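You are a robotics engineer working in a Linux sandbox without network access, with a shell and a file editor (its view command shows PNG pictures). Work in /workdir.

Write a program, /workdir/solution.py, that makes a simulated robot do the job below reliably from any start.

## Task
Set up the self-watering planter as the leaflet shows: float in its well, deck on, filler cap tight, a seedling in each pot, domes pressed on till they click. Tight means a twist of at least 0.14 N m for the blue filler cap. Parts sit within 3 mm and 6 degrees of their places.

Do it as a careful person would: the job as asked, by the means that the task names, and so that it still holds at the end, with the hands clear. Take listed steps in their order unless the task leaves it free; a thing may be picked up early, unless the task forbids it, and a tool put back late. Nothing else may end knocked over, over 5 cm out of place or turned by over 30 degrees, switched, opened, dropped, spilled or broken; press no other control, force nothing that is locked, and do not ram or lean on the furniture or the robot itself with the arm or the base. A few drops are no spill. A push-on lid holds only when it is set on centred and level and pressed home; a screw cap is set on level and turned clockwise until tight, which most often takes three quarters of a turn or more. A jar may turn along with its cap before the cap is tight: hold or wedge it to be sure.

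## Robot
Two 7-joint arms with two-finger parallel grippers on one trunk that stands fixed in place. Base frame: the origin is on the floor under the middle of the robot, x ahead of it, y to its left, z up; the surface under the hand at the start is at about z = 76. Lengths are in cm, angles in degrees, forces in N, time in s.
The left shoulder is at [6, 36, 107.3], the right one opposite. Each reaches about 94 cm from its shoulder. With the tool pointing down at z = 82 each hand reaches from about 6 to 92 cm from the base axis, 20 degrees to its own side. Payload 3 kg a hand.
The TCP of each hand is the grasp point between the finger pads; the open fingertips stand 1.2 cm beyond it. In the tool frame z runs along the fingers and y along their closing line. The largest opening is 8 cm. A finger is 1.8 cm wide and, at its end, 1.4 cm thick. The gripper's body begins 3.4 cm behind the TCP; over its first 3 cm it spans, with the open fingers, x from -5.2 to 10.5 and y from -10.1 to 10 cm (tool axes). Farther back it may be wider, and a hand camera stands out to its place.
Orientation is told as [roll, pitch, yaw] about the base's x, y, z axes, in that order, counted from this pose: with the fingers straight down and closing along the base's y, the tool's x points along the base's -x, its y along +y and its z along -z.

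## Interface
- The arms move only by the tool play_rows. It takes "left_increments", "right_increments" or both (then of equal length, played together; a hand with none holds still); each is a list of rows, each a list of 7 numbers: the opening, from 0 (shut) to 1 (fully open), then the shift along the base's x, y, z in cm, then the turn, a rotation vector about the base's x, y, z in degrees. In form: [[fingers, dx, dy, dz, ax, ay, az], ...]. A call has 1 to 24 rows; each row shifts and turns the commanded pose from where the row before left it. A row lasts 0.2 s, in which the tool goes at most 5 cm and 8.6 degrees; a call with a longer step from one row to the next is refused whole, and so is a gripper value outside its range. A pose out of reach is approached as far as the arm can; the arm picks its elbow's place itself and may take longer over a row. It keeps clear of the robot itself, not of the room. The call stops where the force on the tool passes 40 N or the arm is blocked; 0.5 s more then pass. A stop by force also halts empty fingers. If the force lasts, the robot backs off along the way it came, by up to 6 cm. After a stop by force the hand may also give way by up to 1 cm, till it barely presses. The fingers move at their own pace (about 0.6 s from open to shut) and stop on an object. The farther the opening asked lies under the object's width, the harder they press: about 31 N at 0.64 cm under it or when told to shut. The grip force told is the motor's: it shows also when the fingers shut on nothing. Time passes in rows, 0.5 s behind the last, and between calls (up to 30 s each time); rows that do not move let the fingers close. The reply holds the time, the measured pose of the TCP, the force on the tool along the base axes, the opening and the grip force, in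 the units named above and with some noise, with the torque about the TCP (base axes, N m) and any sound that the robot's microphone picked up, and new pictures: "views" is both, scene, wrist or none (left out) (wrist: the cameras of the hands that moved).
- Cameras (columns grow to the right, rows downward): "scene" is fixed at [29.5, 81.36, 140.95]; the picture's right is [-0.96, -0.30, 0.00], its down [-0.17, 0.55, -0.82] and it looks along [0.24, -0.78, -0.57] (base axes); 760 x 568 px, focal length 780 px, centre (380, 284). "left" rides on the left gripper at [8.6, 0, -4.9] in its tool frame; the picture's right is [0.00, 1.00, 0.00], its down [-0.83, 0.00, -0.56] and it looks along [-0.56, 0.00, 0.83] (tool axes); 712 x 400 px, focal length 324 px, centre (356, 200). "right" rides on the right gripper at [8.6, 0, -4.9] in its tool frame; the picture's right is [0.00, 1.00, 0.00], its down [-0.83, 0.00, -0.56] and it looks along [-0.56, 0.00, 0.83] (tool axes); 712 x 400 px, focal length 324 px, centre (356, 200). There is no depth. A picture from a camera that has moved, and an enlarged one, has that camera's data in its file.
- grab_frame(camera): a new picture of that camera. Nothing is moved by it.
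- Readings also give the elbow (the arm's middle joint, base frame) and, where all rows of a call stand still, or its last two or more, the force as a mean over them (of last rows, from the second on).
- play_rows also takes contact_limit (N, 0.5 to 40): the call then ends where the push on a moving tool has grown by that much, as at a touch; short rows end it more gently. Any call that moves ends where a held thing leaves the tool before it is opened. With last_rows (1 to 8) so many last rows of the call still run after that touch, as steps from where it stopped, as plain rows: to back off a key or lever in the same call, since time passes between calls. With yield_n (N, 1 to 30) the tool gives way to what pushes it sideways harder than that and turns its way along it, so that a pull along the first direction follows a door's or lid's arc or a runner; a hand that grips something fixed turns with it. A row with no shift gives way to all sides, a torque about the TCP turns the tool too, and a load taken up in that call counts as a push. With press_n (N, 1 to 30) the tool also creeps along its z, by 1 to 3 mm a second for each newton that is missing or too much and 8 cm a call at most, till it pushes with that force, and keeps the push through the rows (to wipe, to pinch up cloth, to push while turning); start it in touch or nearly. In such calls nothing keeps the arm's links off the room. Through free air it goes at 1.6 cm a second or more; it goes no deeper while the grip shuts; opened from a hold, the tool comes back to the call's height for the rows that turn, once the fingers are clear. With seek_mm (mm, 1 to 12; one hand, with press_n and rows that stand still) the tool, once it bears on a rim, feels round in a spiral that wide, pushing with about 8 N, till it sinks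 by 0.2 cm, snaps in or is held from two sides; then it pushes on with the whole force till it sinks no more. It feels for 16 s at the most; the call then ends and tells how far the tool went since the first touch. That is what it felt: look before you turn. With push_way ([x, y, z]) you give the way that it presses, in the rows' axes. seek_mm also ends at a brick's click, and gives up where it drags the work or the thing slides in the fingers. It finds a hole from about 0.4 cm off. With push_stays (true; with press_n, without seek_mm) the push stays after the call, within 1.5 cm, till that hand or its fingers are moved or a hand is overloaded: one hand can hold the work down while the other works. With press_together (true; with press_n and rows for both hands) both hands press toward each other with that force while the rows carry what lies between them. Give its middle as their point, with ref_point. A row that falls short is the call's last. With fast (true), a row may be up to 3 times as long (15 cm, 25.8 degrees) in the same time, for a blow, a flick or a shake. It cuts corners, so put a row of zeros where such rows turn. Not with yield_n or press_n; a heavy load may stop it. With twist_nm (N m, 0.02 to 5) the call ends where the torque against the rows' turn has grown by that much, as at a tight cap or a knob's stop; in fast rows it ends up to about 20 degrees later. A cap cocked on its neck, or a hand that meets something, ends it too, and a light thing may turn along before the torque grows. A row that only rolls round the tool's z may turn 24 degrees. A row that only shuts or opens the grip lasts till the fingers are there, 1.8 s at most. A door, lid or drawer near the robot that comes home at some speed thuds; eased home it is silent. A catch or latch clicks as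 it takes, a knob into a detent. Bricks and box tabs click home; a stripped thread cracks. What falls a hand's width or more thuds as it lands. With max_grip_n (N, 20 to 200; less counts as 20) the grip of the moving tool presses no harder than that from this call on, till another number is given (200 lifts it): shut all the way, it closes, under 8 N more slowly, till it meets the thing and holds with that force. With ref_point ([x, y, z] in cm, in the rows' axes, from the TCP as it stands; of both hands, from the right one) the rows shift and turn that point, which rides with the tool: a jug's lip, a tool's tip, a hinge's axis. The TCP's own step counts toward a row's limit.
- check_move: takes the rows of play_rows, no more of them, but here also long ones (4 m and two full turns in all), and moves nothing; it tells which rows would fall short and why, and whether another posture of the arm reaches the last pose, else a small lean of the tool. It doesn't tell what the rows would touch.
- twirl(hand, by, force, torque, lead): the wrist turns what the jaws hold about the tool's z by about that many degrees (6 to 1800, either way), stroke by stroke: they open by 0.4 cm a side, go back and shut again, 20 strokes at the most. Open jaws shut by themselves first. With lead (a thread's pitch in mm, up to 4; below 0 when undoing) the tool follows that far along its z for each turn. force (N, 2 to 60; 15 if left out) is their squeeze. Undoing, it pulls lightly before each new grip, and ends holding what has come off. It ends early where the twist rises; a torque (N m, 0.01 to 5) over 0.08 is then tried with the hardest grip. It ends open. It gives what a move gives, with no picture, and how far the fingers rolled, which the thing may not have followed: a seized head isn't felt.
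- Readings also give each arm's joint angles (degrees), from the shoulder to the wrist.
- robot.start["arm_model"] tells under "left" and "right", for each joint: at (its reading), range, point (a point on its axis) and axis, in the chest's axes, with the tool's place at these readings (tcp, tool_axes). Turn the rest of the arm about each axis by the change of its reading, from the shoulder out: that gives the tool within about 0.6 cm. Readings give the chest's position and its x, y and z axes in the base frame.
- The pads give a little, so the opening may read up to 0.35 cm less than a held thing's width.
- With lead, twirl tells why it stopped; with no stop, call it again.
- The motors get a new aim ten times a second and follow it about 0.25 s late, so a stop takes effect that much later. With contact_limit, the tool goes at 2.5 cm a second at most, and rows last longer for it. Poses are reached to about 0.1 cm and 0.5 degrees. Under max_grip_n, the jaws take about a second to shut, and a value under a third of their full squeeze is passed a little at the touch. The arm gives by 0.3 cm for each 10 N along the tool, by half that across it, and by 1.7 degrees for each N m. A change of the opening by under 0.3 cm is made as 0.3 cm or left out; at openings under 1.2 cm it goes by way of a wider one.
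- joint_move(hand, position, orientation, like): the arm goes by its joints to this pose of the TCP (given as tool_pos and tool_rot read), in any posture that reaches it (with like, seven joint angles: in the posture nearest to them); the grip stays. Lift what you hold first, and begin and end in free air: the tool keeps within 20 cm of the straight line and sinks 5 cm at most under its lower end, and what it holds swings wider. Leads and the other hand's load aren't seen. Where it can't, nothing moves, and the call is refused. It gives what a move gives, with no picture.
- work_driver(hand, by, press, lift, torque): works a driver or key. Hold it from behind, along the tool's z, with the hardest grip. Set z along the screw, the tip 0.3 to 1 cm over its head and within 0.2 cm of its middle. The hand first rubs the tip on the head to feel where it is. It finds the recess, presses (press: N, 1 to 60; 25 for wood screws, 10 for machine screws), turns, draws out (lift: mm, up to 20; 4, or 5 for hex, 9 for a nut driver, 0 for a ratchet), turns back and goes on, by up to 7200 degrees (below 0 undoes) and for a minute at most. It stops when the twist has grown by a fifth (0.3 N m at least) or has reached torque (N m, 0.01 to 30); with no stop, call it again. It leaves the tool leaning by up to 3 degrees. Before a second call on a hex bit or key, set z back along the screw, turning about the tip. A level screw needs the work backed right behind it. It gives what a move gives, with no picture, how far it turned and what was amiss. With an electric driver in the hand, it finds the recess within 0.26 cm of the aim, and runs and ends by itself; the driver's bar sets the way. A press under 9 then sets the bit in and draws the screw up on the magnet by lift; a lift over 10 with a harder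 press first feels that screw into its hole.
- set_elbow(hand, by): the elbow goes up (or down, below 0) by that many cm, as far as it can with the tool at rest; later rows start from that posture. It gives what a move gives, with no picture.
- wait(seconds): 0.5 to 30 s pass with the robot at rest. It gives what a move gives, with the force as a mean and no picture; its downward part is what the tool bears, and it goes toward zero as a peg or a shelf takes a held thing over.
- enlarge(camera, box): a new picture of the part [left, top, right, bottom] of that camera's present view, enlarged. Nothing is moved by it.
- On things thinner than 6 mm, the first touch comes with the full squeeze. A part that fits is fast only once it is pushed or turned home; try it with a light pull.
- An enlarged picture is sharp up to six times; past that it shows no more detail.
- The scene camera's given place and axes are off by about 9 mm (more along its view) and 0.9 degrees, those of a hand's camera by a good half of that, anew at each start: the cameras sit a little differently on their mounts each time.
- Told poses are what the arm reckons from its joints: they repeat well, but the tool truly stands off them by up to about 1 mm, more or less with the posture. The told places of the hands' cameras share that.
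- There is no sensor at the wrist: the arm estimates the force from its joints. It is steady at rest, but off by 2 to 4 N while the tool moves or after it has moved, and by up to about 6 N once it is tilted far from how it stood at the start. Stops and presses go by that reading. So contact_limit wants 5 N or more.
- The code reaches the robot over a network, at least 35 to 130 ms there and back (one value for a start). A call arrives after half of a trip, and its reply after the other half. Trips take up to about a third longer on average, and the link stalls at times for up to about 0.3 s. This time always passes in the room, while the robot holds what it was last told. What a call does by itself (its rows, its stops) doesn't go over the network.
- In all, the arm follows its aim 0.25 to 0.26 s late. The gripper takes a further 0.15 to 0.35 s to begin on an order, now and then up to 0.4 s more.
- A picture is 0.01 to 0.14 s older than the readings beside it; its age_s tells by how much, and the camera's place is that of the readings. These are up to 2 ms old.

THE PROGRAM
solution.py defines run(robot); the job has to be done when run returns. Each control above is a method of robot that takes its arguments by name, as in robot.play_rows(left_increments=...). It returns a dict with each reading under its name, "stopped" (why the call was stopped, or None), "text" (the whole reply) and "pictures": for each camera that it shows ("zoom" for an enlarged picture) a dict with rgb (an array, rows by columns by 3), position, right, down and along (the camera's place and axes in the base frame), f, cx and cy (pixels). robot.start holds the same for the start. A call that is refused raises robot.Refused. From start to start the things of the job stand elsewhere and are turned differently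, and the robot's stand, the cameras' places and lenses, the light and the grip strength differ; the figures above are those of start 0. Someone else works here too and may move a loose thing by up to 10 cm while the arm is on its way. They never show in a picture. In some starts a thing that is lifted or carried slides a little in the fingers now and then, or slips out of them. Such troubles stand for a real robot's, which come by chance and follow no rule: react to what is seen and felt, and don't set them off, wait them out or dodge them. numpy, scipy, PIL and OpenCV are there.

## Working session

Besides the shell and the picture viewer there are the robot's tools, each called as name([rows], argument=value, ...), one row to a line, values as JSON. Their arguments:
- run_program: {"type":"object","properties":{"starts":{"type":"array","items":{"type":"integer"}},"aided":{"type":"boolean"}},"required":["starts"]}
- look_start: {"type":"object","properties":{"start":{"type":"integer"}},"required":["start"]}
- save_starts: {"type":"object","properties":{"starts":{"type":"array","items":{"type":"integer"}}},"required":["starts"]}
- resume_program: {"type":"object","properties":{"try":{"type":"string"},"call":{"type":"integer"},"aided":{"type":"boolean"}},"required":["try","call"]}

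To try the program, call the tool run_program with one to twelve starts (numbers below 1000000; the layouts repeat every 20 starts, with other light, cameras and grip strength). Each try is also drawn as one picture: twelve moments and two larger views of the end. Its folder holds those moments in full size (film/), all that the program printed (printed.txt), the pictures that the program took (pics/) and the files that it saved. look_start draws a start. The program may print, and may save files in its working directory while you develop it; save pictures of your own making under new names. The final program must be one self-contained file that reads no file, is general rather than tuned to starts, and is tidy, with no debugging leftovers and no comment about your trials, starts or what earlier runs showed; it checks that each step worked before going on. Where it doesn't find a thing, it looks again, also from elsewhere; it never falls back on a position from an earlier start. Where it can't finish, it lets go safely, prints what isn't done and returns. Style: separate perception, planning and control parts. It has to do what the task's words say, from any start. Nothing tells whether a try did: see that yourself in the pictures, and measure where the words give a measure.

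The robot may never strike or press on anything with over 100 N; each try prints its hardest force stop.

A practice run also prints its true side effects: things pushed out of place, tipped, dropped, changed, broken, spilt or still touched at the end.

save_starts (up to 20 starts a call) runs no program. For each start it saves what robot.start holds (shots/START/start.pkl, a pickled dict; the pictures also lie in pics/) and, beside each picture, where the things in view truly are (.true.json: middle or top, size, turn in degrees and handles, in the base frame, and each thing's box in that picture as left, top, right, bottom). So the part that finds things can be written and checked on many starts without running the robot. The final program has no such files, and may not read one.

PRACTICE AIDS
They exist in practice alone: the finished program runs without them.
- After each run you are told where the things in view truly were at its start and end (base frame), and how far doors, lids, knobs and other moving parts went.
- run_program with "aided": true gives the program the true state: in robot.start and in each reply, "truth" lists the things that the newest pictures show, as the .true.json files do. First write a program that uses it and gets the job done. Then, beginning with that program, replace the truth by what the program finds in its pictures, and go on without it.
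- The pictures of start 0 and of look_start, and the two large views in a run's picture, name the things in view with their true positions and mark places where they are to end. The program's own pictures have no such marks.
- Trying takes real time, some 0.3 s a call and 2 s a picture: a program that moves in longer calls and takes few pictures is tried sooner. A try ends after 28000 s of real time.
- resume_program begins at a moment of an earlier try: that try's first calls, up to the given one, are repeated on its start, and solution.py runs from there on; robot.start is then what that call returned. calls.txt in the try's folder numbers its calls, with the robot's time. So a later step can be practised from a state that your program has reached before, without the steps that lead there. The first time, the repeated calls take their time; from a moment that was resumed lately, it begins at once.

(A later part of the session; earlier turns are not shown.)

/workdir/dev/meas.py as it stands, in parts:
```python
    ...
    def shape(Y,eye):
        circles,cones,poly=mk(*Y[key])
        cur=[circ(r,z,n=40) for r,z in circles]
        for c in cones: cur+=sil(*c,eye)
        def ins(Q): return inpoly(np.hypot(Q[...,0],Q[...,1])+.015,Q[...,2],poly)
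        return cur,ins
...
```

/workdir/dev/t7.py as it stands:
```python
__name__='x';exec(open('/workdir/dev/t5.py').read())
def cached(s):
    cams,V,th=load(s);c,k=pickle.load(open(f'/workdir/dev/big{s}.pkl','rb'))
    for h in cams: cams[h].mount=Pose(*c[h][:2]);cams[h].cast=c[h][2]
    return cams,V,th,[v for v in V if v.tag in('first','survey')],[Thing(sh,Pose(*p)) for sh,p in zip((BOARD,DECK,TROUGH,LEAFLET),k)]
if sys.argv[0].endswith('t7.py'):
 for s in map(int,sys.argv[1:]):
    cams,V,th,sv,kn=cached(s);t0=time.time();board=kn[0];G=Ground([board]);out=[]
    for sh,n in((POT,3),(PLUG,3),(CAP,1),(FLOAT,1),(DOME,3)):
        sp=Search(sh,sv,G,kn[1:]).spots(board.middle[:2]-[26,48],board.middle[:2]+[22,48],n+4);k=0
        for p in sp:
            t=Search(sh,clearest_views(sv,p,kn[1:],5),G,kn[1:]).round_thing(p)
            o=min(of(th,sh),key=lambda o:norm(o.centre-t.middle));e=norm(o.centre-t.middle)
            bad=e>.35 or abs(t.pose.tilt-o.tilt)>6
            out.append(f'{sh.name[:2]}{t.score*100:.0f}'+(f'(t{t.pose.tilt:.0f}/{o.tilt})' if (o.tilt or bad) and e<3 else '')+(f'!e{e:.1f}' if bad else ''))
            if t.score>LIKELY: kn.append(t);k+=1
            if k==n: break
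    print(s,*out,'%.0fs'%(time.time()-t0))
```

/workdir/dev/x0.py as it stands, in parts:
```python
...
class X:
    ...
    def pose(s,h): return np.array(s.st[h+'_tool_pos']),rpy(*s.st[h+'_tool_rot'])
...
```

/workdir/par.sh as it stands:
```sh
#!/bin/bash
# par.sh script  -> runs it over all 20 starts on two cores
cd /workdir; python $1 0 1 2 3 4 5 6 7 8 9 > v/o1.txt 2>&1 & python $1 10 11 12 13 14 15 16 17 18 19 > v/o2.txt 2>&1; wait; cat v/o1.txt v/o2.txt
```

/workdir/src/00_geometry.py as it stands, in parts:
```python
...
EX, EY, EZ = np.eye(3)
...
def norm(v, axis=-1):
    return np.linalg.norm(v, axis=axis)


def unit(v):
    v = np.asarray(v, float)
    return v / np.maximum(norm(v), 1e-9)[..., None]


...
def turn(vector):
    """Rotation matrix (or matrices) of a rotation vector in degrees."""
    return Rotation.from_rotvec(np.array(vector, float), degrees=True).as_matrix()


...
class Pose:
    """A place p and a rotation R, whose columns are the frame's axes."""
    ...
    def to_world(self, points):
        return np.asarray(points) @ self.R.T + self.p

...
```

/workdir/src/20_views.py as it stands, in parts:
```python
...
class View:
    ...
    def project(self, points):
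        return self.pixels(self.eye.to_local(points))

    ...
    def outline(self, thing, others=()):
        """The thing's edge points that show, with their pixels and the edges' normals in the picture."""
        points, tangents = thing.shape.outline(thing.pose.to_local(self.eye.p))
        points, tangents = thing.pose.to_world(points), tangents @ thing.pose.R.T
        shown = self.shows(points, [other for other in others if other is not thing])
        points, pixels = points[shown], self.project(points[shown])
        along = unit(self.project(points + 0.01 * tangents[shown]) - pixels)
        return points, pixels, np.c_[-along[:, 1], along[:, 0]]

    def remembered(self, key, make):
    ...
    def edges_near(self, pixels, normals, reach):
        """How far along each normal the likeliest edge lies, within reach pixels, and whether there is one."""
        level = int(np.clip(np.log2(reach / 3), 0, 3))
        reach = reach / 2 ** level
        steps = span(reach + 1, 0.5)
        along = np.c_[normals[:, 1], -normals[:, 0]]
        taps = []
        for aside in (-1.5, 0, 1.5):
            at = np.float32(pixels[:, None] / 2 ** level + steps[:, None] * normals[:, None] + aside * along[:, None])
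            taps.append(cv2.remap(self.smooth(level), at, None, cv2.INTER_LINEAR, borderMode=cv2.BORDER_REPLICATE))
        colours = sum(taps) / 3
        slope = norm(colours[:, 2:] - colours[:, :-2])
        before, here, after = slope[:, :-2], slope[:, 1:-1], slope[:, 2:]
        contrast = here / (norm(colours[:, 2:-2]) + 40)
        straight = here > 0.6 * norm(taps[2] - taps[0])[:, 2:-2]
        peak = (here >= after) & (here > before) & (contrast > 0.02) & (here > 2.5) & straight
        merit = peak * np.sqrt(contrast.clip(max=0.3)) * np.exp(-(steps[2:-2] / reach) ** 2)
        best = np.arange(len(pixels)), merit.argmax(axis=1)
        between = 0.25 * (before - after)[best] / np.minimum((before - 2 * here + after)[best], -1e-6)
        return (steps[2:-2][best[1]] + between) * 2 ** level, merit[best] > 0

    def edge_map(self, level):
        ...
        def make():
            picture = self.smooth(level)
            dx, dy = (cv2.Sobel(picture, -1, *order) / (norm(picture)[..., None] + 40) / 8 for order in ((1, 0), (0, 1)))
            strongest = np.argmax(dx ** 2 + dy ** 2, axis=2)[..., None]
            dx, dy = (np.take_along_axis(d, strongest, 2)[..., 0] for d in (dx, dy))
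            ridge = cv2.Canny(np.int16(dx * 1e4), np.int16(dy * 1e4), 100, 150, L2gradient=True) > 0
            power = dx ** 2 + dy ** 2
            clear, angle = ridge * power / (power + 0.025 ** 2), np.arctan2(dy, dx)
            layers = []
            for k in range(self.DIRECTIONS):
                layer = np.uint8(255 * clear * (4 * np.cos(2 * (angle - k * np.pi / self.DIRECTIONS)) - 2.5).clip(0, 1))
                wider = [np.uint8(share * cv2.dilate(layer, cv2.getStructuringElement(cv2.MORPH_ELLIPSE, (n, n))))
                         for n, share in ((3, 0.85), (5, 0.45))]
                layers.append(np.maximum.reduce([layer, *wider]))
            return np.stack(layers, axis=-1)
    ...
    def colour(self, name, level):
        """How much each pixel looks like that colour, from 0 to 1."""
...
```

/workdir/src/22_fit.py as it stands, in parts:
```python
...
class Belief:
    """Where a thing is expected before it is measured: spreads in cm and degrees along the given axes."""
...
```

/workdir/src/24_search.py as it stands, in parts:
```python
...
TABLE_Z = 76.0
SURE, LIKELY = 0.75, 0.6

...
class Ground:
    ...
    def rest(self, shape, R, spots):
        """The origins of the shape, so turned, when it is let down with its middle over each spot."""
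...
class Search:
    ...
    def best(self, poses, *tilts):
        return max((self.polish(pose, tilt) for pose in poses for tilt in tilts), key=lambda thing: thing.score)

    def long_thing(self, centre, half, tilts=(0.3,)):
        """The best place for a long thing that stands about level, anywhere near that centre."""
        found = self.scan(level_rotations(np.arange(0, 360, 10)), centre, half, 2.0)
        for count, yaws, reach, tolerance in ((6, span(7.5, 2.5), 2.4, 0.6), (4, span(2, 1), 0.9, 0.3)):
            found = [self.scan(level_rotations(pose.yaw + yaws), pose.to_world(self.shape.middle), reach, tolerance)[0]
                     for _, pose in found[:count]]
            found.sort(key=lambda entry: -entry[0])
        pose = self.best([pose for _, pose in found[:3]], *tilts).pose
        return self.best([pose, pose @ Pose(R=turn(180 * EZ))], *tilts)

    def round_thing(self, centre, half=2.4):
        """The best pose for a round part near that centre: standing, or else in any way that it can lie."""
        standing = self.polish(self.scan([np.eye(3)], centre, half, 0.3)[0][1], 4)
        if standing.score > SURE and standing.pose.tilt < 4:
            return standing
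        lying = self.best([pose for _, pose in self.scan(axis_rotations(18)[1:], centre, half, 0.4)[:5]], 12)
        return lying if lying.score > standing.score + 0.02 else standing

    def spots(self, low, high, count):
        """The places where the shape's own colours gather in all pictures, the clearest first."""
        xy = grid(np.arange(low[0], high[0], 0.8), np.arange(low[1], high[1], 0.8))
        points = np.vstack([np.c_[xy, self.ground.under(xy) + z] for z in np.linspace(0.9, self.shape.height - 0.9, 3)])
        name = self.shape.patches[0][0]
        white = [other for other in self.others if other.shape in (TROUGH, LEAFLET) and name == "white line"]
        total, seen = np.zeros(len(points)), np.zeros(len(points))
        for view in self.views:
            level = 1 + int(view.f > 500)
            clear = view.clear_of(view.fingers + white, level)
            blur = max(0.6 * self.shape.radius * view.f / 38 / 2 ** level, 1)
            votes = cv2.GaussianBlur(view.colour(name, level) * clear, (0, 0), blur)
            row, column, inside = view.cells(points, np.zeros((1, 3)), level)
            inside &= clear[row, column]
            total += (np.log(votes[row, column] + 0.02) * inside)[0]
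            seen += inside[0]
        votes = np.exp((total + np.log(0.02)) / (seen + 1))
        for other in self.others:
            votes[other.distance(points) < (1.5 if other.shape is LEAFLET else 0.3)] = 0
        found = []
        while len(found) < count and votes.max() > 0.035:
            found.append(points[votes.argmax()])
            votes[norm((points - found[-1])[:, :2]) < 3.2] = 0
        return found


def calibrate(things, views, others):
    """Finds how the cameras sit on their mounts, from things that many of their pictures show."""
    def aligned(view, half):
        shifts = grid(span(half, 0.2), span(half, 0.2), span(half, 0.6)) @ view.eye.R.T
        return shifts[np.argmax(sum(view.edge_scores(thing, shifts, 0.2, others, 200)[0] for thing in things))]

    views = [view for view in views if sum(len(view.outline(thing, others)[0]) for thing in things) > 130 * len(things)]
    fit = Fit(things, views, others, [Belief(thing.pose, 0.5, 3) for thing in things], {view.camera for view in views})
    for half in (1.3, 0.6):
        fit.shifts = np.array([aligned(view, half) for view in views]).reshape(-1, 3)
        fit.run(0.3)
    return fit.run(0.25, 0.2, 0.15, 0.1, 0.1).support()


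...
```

View /workdir/v/a.png

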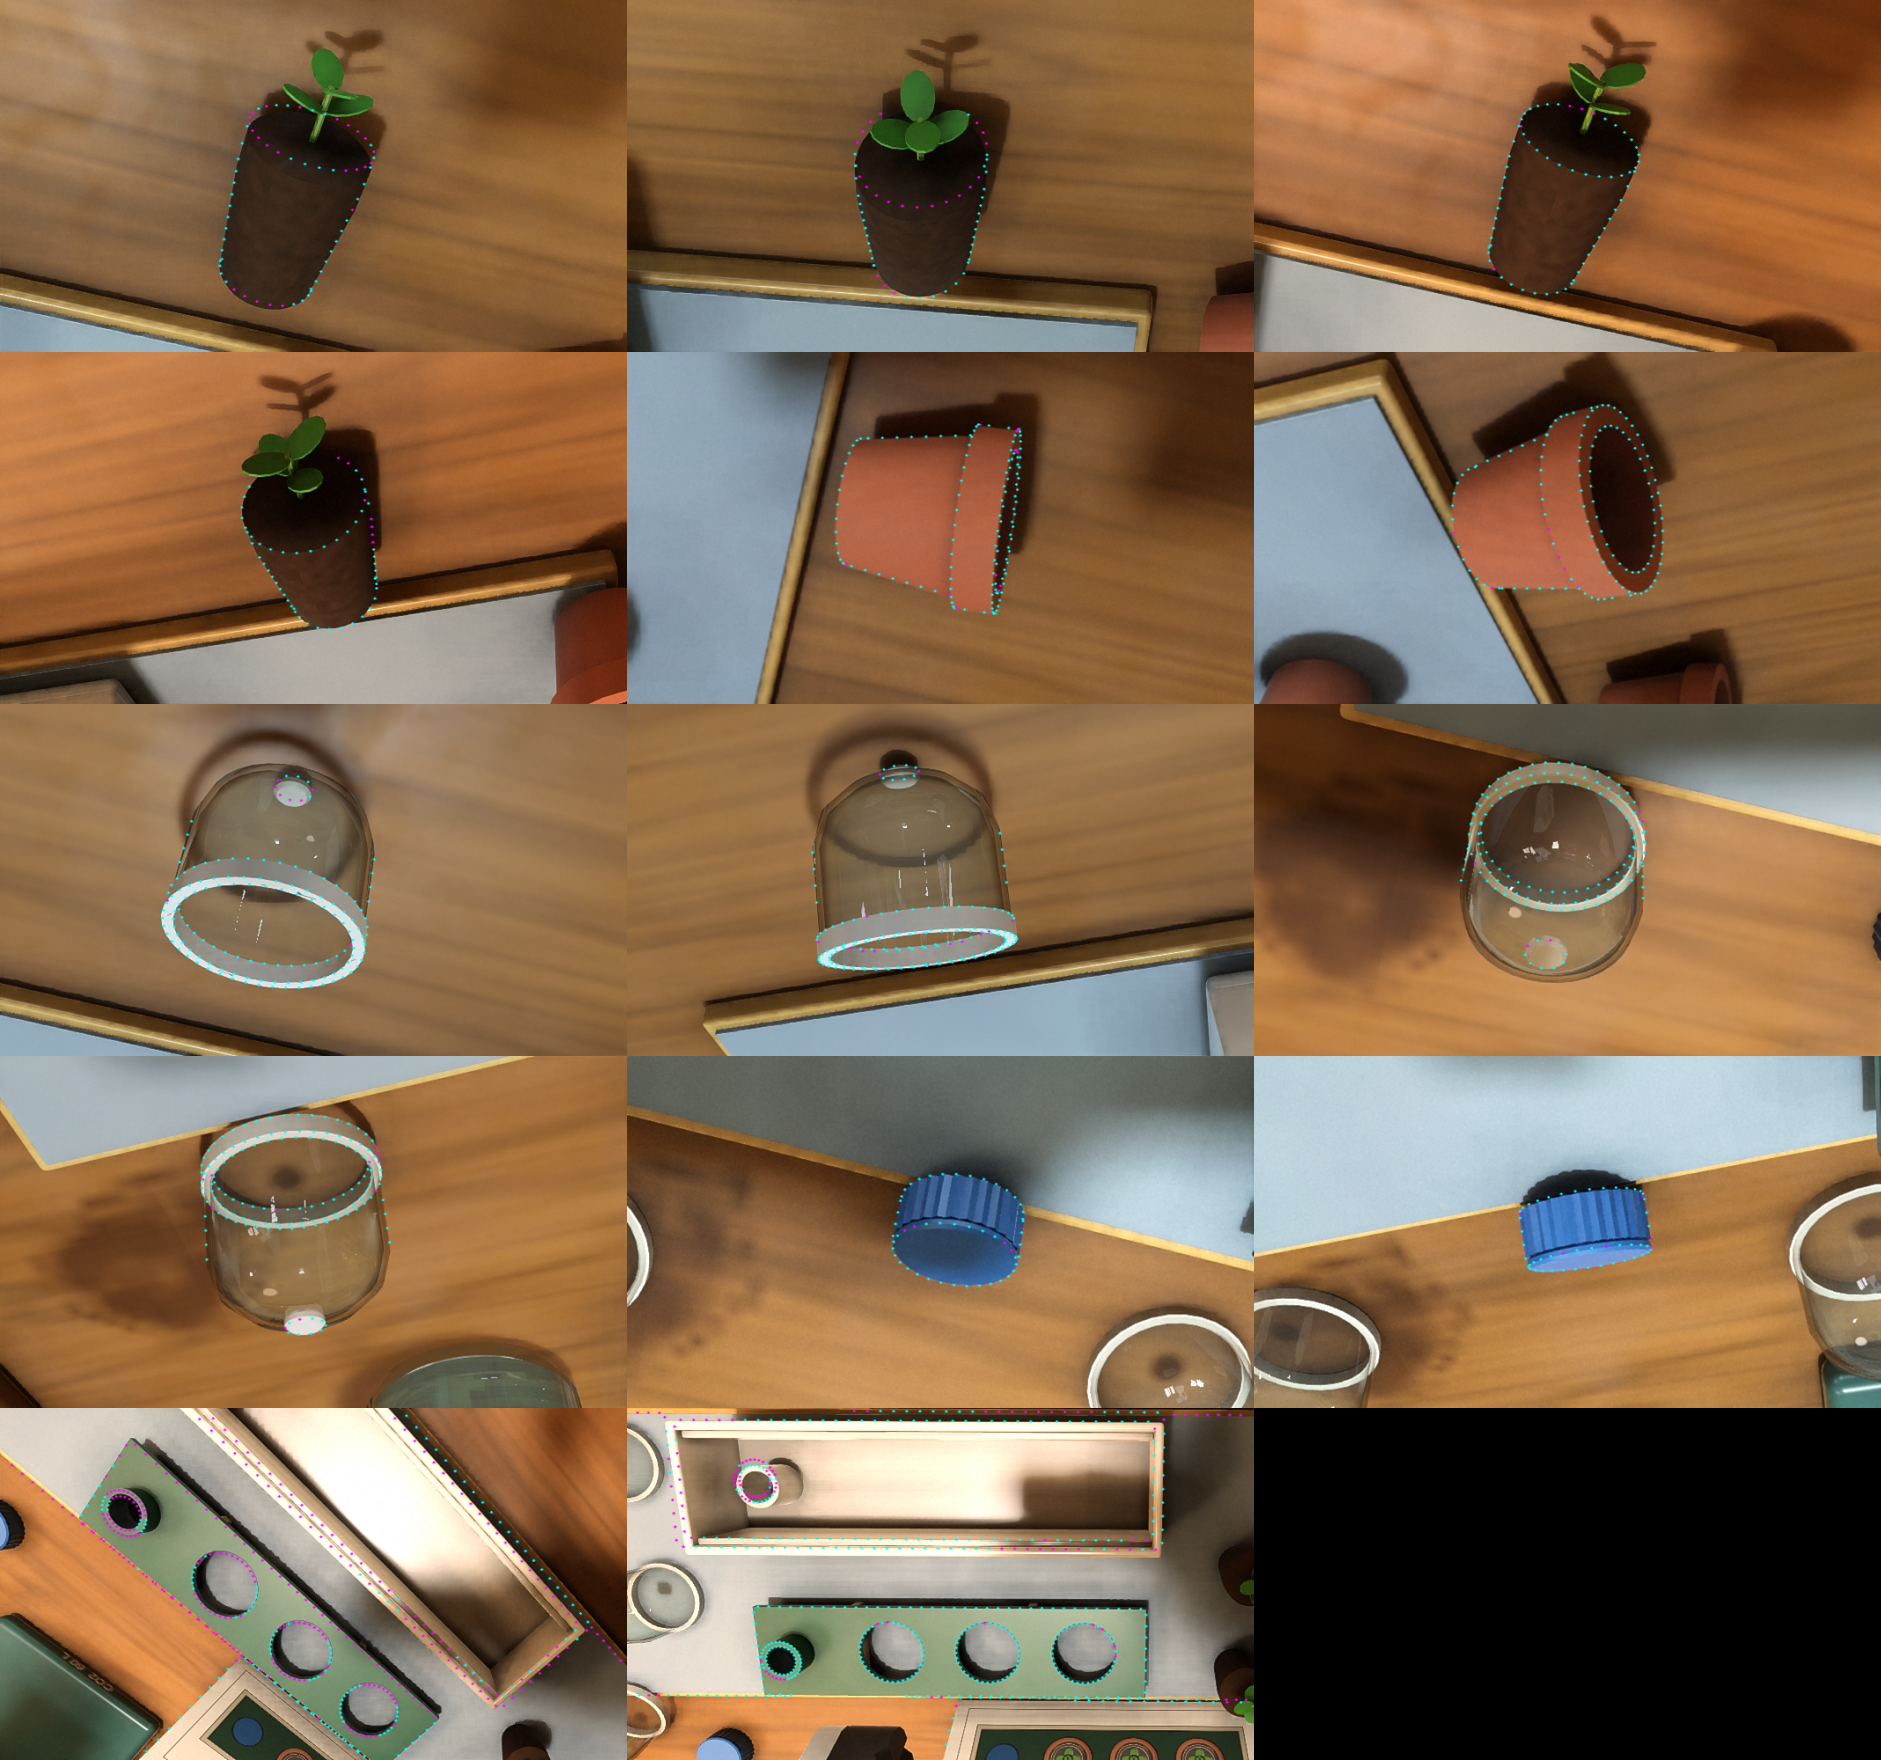

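```bash
cd /workdir && python - <<'E'
s=open('src/20_views.py').read()
s=s.replace("contrast = here / (norm(colours[:, 2:-2]) + 40)","contrast = here / (norm(colours[:, 2:-2]) + 20)")
s=s.replace("& (here > 2.5) & straight","& (here > np.clip(np.percentile(slope, 35), 1.2, 2.5)) & straight")
s=s.replace("(norm(picture)[..., None] + 40)","(norm(picture)[..., None] + 25)")
s=s.replace("""        points, pixels = points[shown], self.project(points[shown])
        along = unit(self.project(points + 0.01 * tangents[shown]) - pixels)
        return points, pixels, np.c_[-along[:, 1], along[:, 0]]
""","""        if thing.shape.round:
            column, row = (self.project(points[shown]) / 4).astype(int).T
            shown[shown] = self.colour("leaf", 2)[row, column] < 0.15
        points, pixels = points[shown], self.project(points[shown])
        along = unit(self.project(points + 0.01 * tangents[shown]) - pixels)
        return points, pixels, np.c_[-along[:, 1], along[:, 0]]
""")
open('src/20_views.py','w').write(s)
s=open('src/24_search.py').read()
s=s.replace("""        return self.best([pose, pose @ Pose(R=turn(180 * EZ))], *tilts)
""","""        variants = [Pose(R=turn(180 * EZ)), Pose(), Pose(0.45 * EY), Pose(-0.45 * EY)]
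        level = Pose(self.ground.rest(self.shape, turn(pose.yaw * EZ), pose.to_world(self.shape.middle)[None, :2])[0],
                     turn(pose.yaw * EZ))
        return self.best([start @ variant for start in (pose, level) for variant in variants], max(tilts))
""")
s=s.replace("[Belief(thing.pose, 0.5, 3) for thing in things]","[Belief(thing.pose, (0.5, 0.5, 0.15), (0.5, 0.5, 3)) for thing in things]")
s=s.replace("""            votes = cv2.GaussianBlur(view.colour(name, level) * clear, (0, 0), blur)
""","""            here, around = (cv2.GaussianBlur(view.colour(name, level) * clear, (0, 0), n * blur) for n in (1, 3))
            votes = (here - around).clip(0) * (1 - around) ** 4
""")
s=s.replace("votes.max() > 0.035","votes.max() > 0.03")
s=s.replace("""        return lying if lying.score > standing.score + 0.02 else standing
""","""        thing = lying if lying.score > standing.score + 0.02 else standing
        if again and thing.score > 0.3 and abs(thing.middle - centre)[:2].max() > half - 0.5:
            return max(thing, self.round_thing(thing.middle, half, False), key=lambda thing: thing.score)
        return thing
""").replace("def round_thing(self, centre, half=2.4):","def round_thing(self, centre, half=2.4, again=True):").replace("SURE, LIKELY = 0.75, 0.6","SURE, LIKELY = 0.72, 0.48")
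open('src/24_search.py','w').write(s)
E
./par.sh dev/t5.py | cut -d'|' -f1,5,6,8- ; ./par.sh dev/t7.py
```

```text
0 | de s0.64 e0.10 t0/0 y0 | tr s0.79 e0.08 t0/0 y-0 | sup 0.86 0.87 10.3s
1 | de s0.67 e0.12 t0/0 y-0 | tr s0.81 e0.06 t0/0 y-0 | sup 0.90 0.90 9.8s
2 | de s0.58 e0.12 t0/0 y-0 | tr s0.79 e0.09 t0/0 y-0 | sup 0.89 0.89 10.1s
3 | de s0.60 e0.09 t0/0 y0 | tr s0.75 e0.08 t0/0 y0 | sup 0.88 0.88 9.5s
4 | de s0.68 e0.05 t0/0 y-0 | tr s0.82 e0.08 t0/0 y-0 | sup 0.94 0.92 10.2s
5 | de s0.61 e0.11 t0/0 y0 | tr s0.77 e0.04 t0/0 y-0 | sup 0.90 0.91 10.5s
6 | de s0.58 e0.08 t0/0 y-0 | tr s0.79 e0.04 t0/0 y-0 | sup 0.91 0.90 10.0s
7 | de s0.65 e0.10 t0/0 y-0 | tr s0.78 e0.08 t0/0 y-0 | sup 0.88 0.88 10.6s
8 | de s0.68 e0.10 t0/0 y-0 | tr s0.84 e0.05 t0/0 y-0 | sup 0.92 0.92 10.9s
9 | de s0.59 e0.08 t0/0 y0 | tr s0.80 e0.13 t4/4 y0 | sup 0.90 0.91 10.6s
10 | de s0.73 e0.07 t0/0 y-0 | tr s0.84 e0.03 t0/0 y-0 | sup 0.91 0.93 10.4s
11 | de s0.59 e0.12 t0/0 y0 | tr s0.78 e0.06 t0/0 y0 | sup 0.86 0.89 9.8s
12 | de s0.61 e0.11 t0/0 y0 | tr s0.79 e0.06 t0/0 y0 | sup 0.92 0.92 10.1s
13 | de s0.48 e0.11 t0/0 y-0 | tr s0.80 e0.06 t0/0 y-0 | sup 0.91 0.90 9.5s
14 | de s0.71 e0.05 t0/0 y-0 | tr s0.84 e0.06 t6/6 y0 | sup 0.93 0.92 9.8s
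15 | de s0.56 e0.07 t0/0 y-0 | tr s0.80 e0.02 t0/0 y-0 | sup 0.90 0.92 10.4s
16 | de s0.67 e0.12 t0/0 y0 | tr s0.82 e0.11 t5/5 y-0 | sup 0.87 0.89 10.3s
17 | de s0.81 e0.13 t0/0 y-0 | tr s0.78 e0.06 t0/0 y-0 | sup 0.91 0.89 10.9s
18 | de s0.68 e0.11 t0/0 y0 | tr s0.77 e0.05 t0/0 y-0 | sup 0.91 0.91 10.9s
19 | de s0.68 e0.13 t0/0 y0 | tr s0.82 e0.09 t0/0 y-0 | sup 0.90 0.90 11.0s
0 po77 po78 po79 se72 se72 se67 fi82 fl34!e46.0 fl64 do76 do28!e8.3 do78 do80 7s
1 po84 po84 po85 se77 se77 se80 fi85 fl70 do87 do33!e16.2 do80(t19/19) do82 5s
2 po85 po80(t79/78) po77(t79/79) se80 se82 se79 fi77 fl74 do80 do82 do28!e11.3 do84 4s
3 po77 po79 po80 se72 se77 se70 fi86 fl65 do70(t16/15) do29!e11.8 do79 do80 5s
4 po85 po83(t79/79) po80(t79/79) se83 se82 se23!e7.3 se57(t82/84) fi83(t35/37) fl72 do79 do82(t18/18) do34!e11.0 do79 9s
5 po79(t79/79) po85 po85 se83 se75 se75 fi83 fl68 do82(t16/16) do80 do26!e6.3 do82 5s
6 po81 po83 po82 se77 se76 se57(t82/84) fi82 fl71 do77(t21/22) do26!e9.9 do77 do82(t21/22) 6s
7 po85 po85 po84 se78 se75 se73 fi81 fl70 do70 do30!e14.8 do62(t19/16) do72(t16/16) 5s
8 po86 po88 po86 se88 se86 se80 fi85 fl75 do87 do37!e16.4 do84 do86 3s
9 po86 po85 po86 se82 se79 se83 fi85 fl78 do34!e14.4 do85 do83 do87 3s
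10 po84 po85 po84 se81 se81 se75 fi82 fl72 do33!e11.6 do83 do86 do78 4s
11 po82 po80 po82 se78 se74 se55(t82/84) fi84 fl73 do78(t22/22) do82 do28!e11.6 do79(t22/22) 6s
12 po87 po80(t79/79) po85 se82 se80 se80 fi83 fl71 do80 do85 do33!e13.7 do88 5s
13 po78(t79/79) po85 po85 se79 se78 se22!e7.1 se58(t86/84) fi84 fl63 do77 do74 do36!e17.5 do74 7s
14 po79(t80/79) po83 po85 se74 se78 se67(t83/84) fi86 fl76 do78 do29!e16.4 do78 do82 4s
15 po84 po84 po84 se81 se74 se12!e64.6 se24!e7.0 se62(t83/84) fi85 fl35!e47.0 fl34!e46.0 fl71 do80 do32!e16.0 do80 do66(t156/150)!e0.3 8s
16 po80 po73(t80/79) po73(t80/79) se75 se65 se48(t84/84) fi81 fl72 do81(t150/150) do32!e13.7 do83 do81 8s
17 po86 po81(t79/79) po87 se82 se22!e7.3 se80 se80 fi82 fl73 do80 do77(t17/17) do30!e14.2 do76 5s
18 po84 po84 po80 se83 se78 se54(t84/84) fi86 fl77 do86 do70(t19/19) do31!e9.5 do84(t18/19) 7s
19 po82 po80 po81 se67(t81/84) se74 se70 fi86 fl73 do29!e16.8 do85 do80 do83 4s
```

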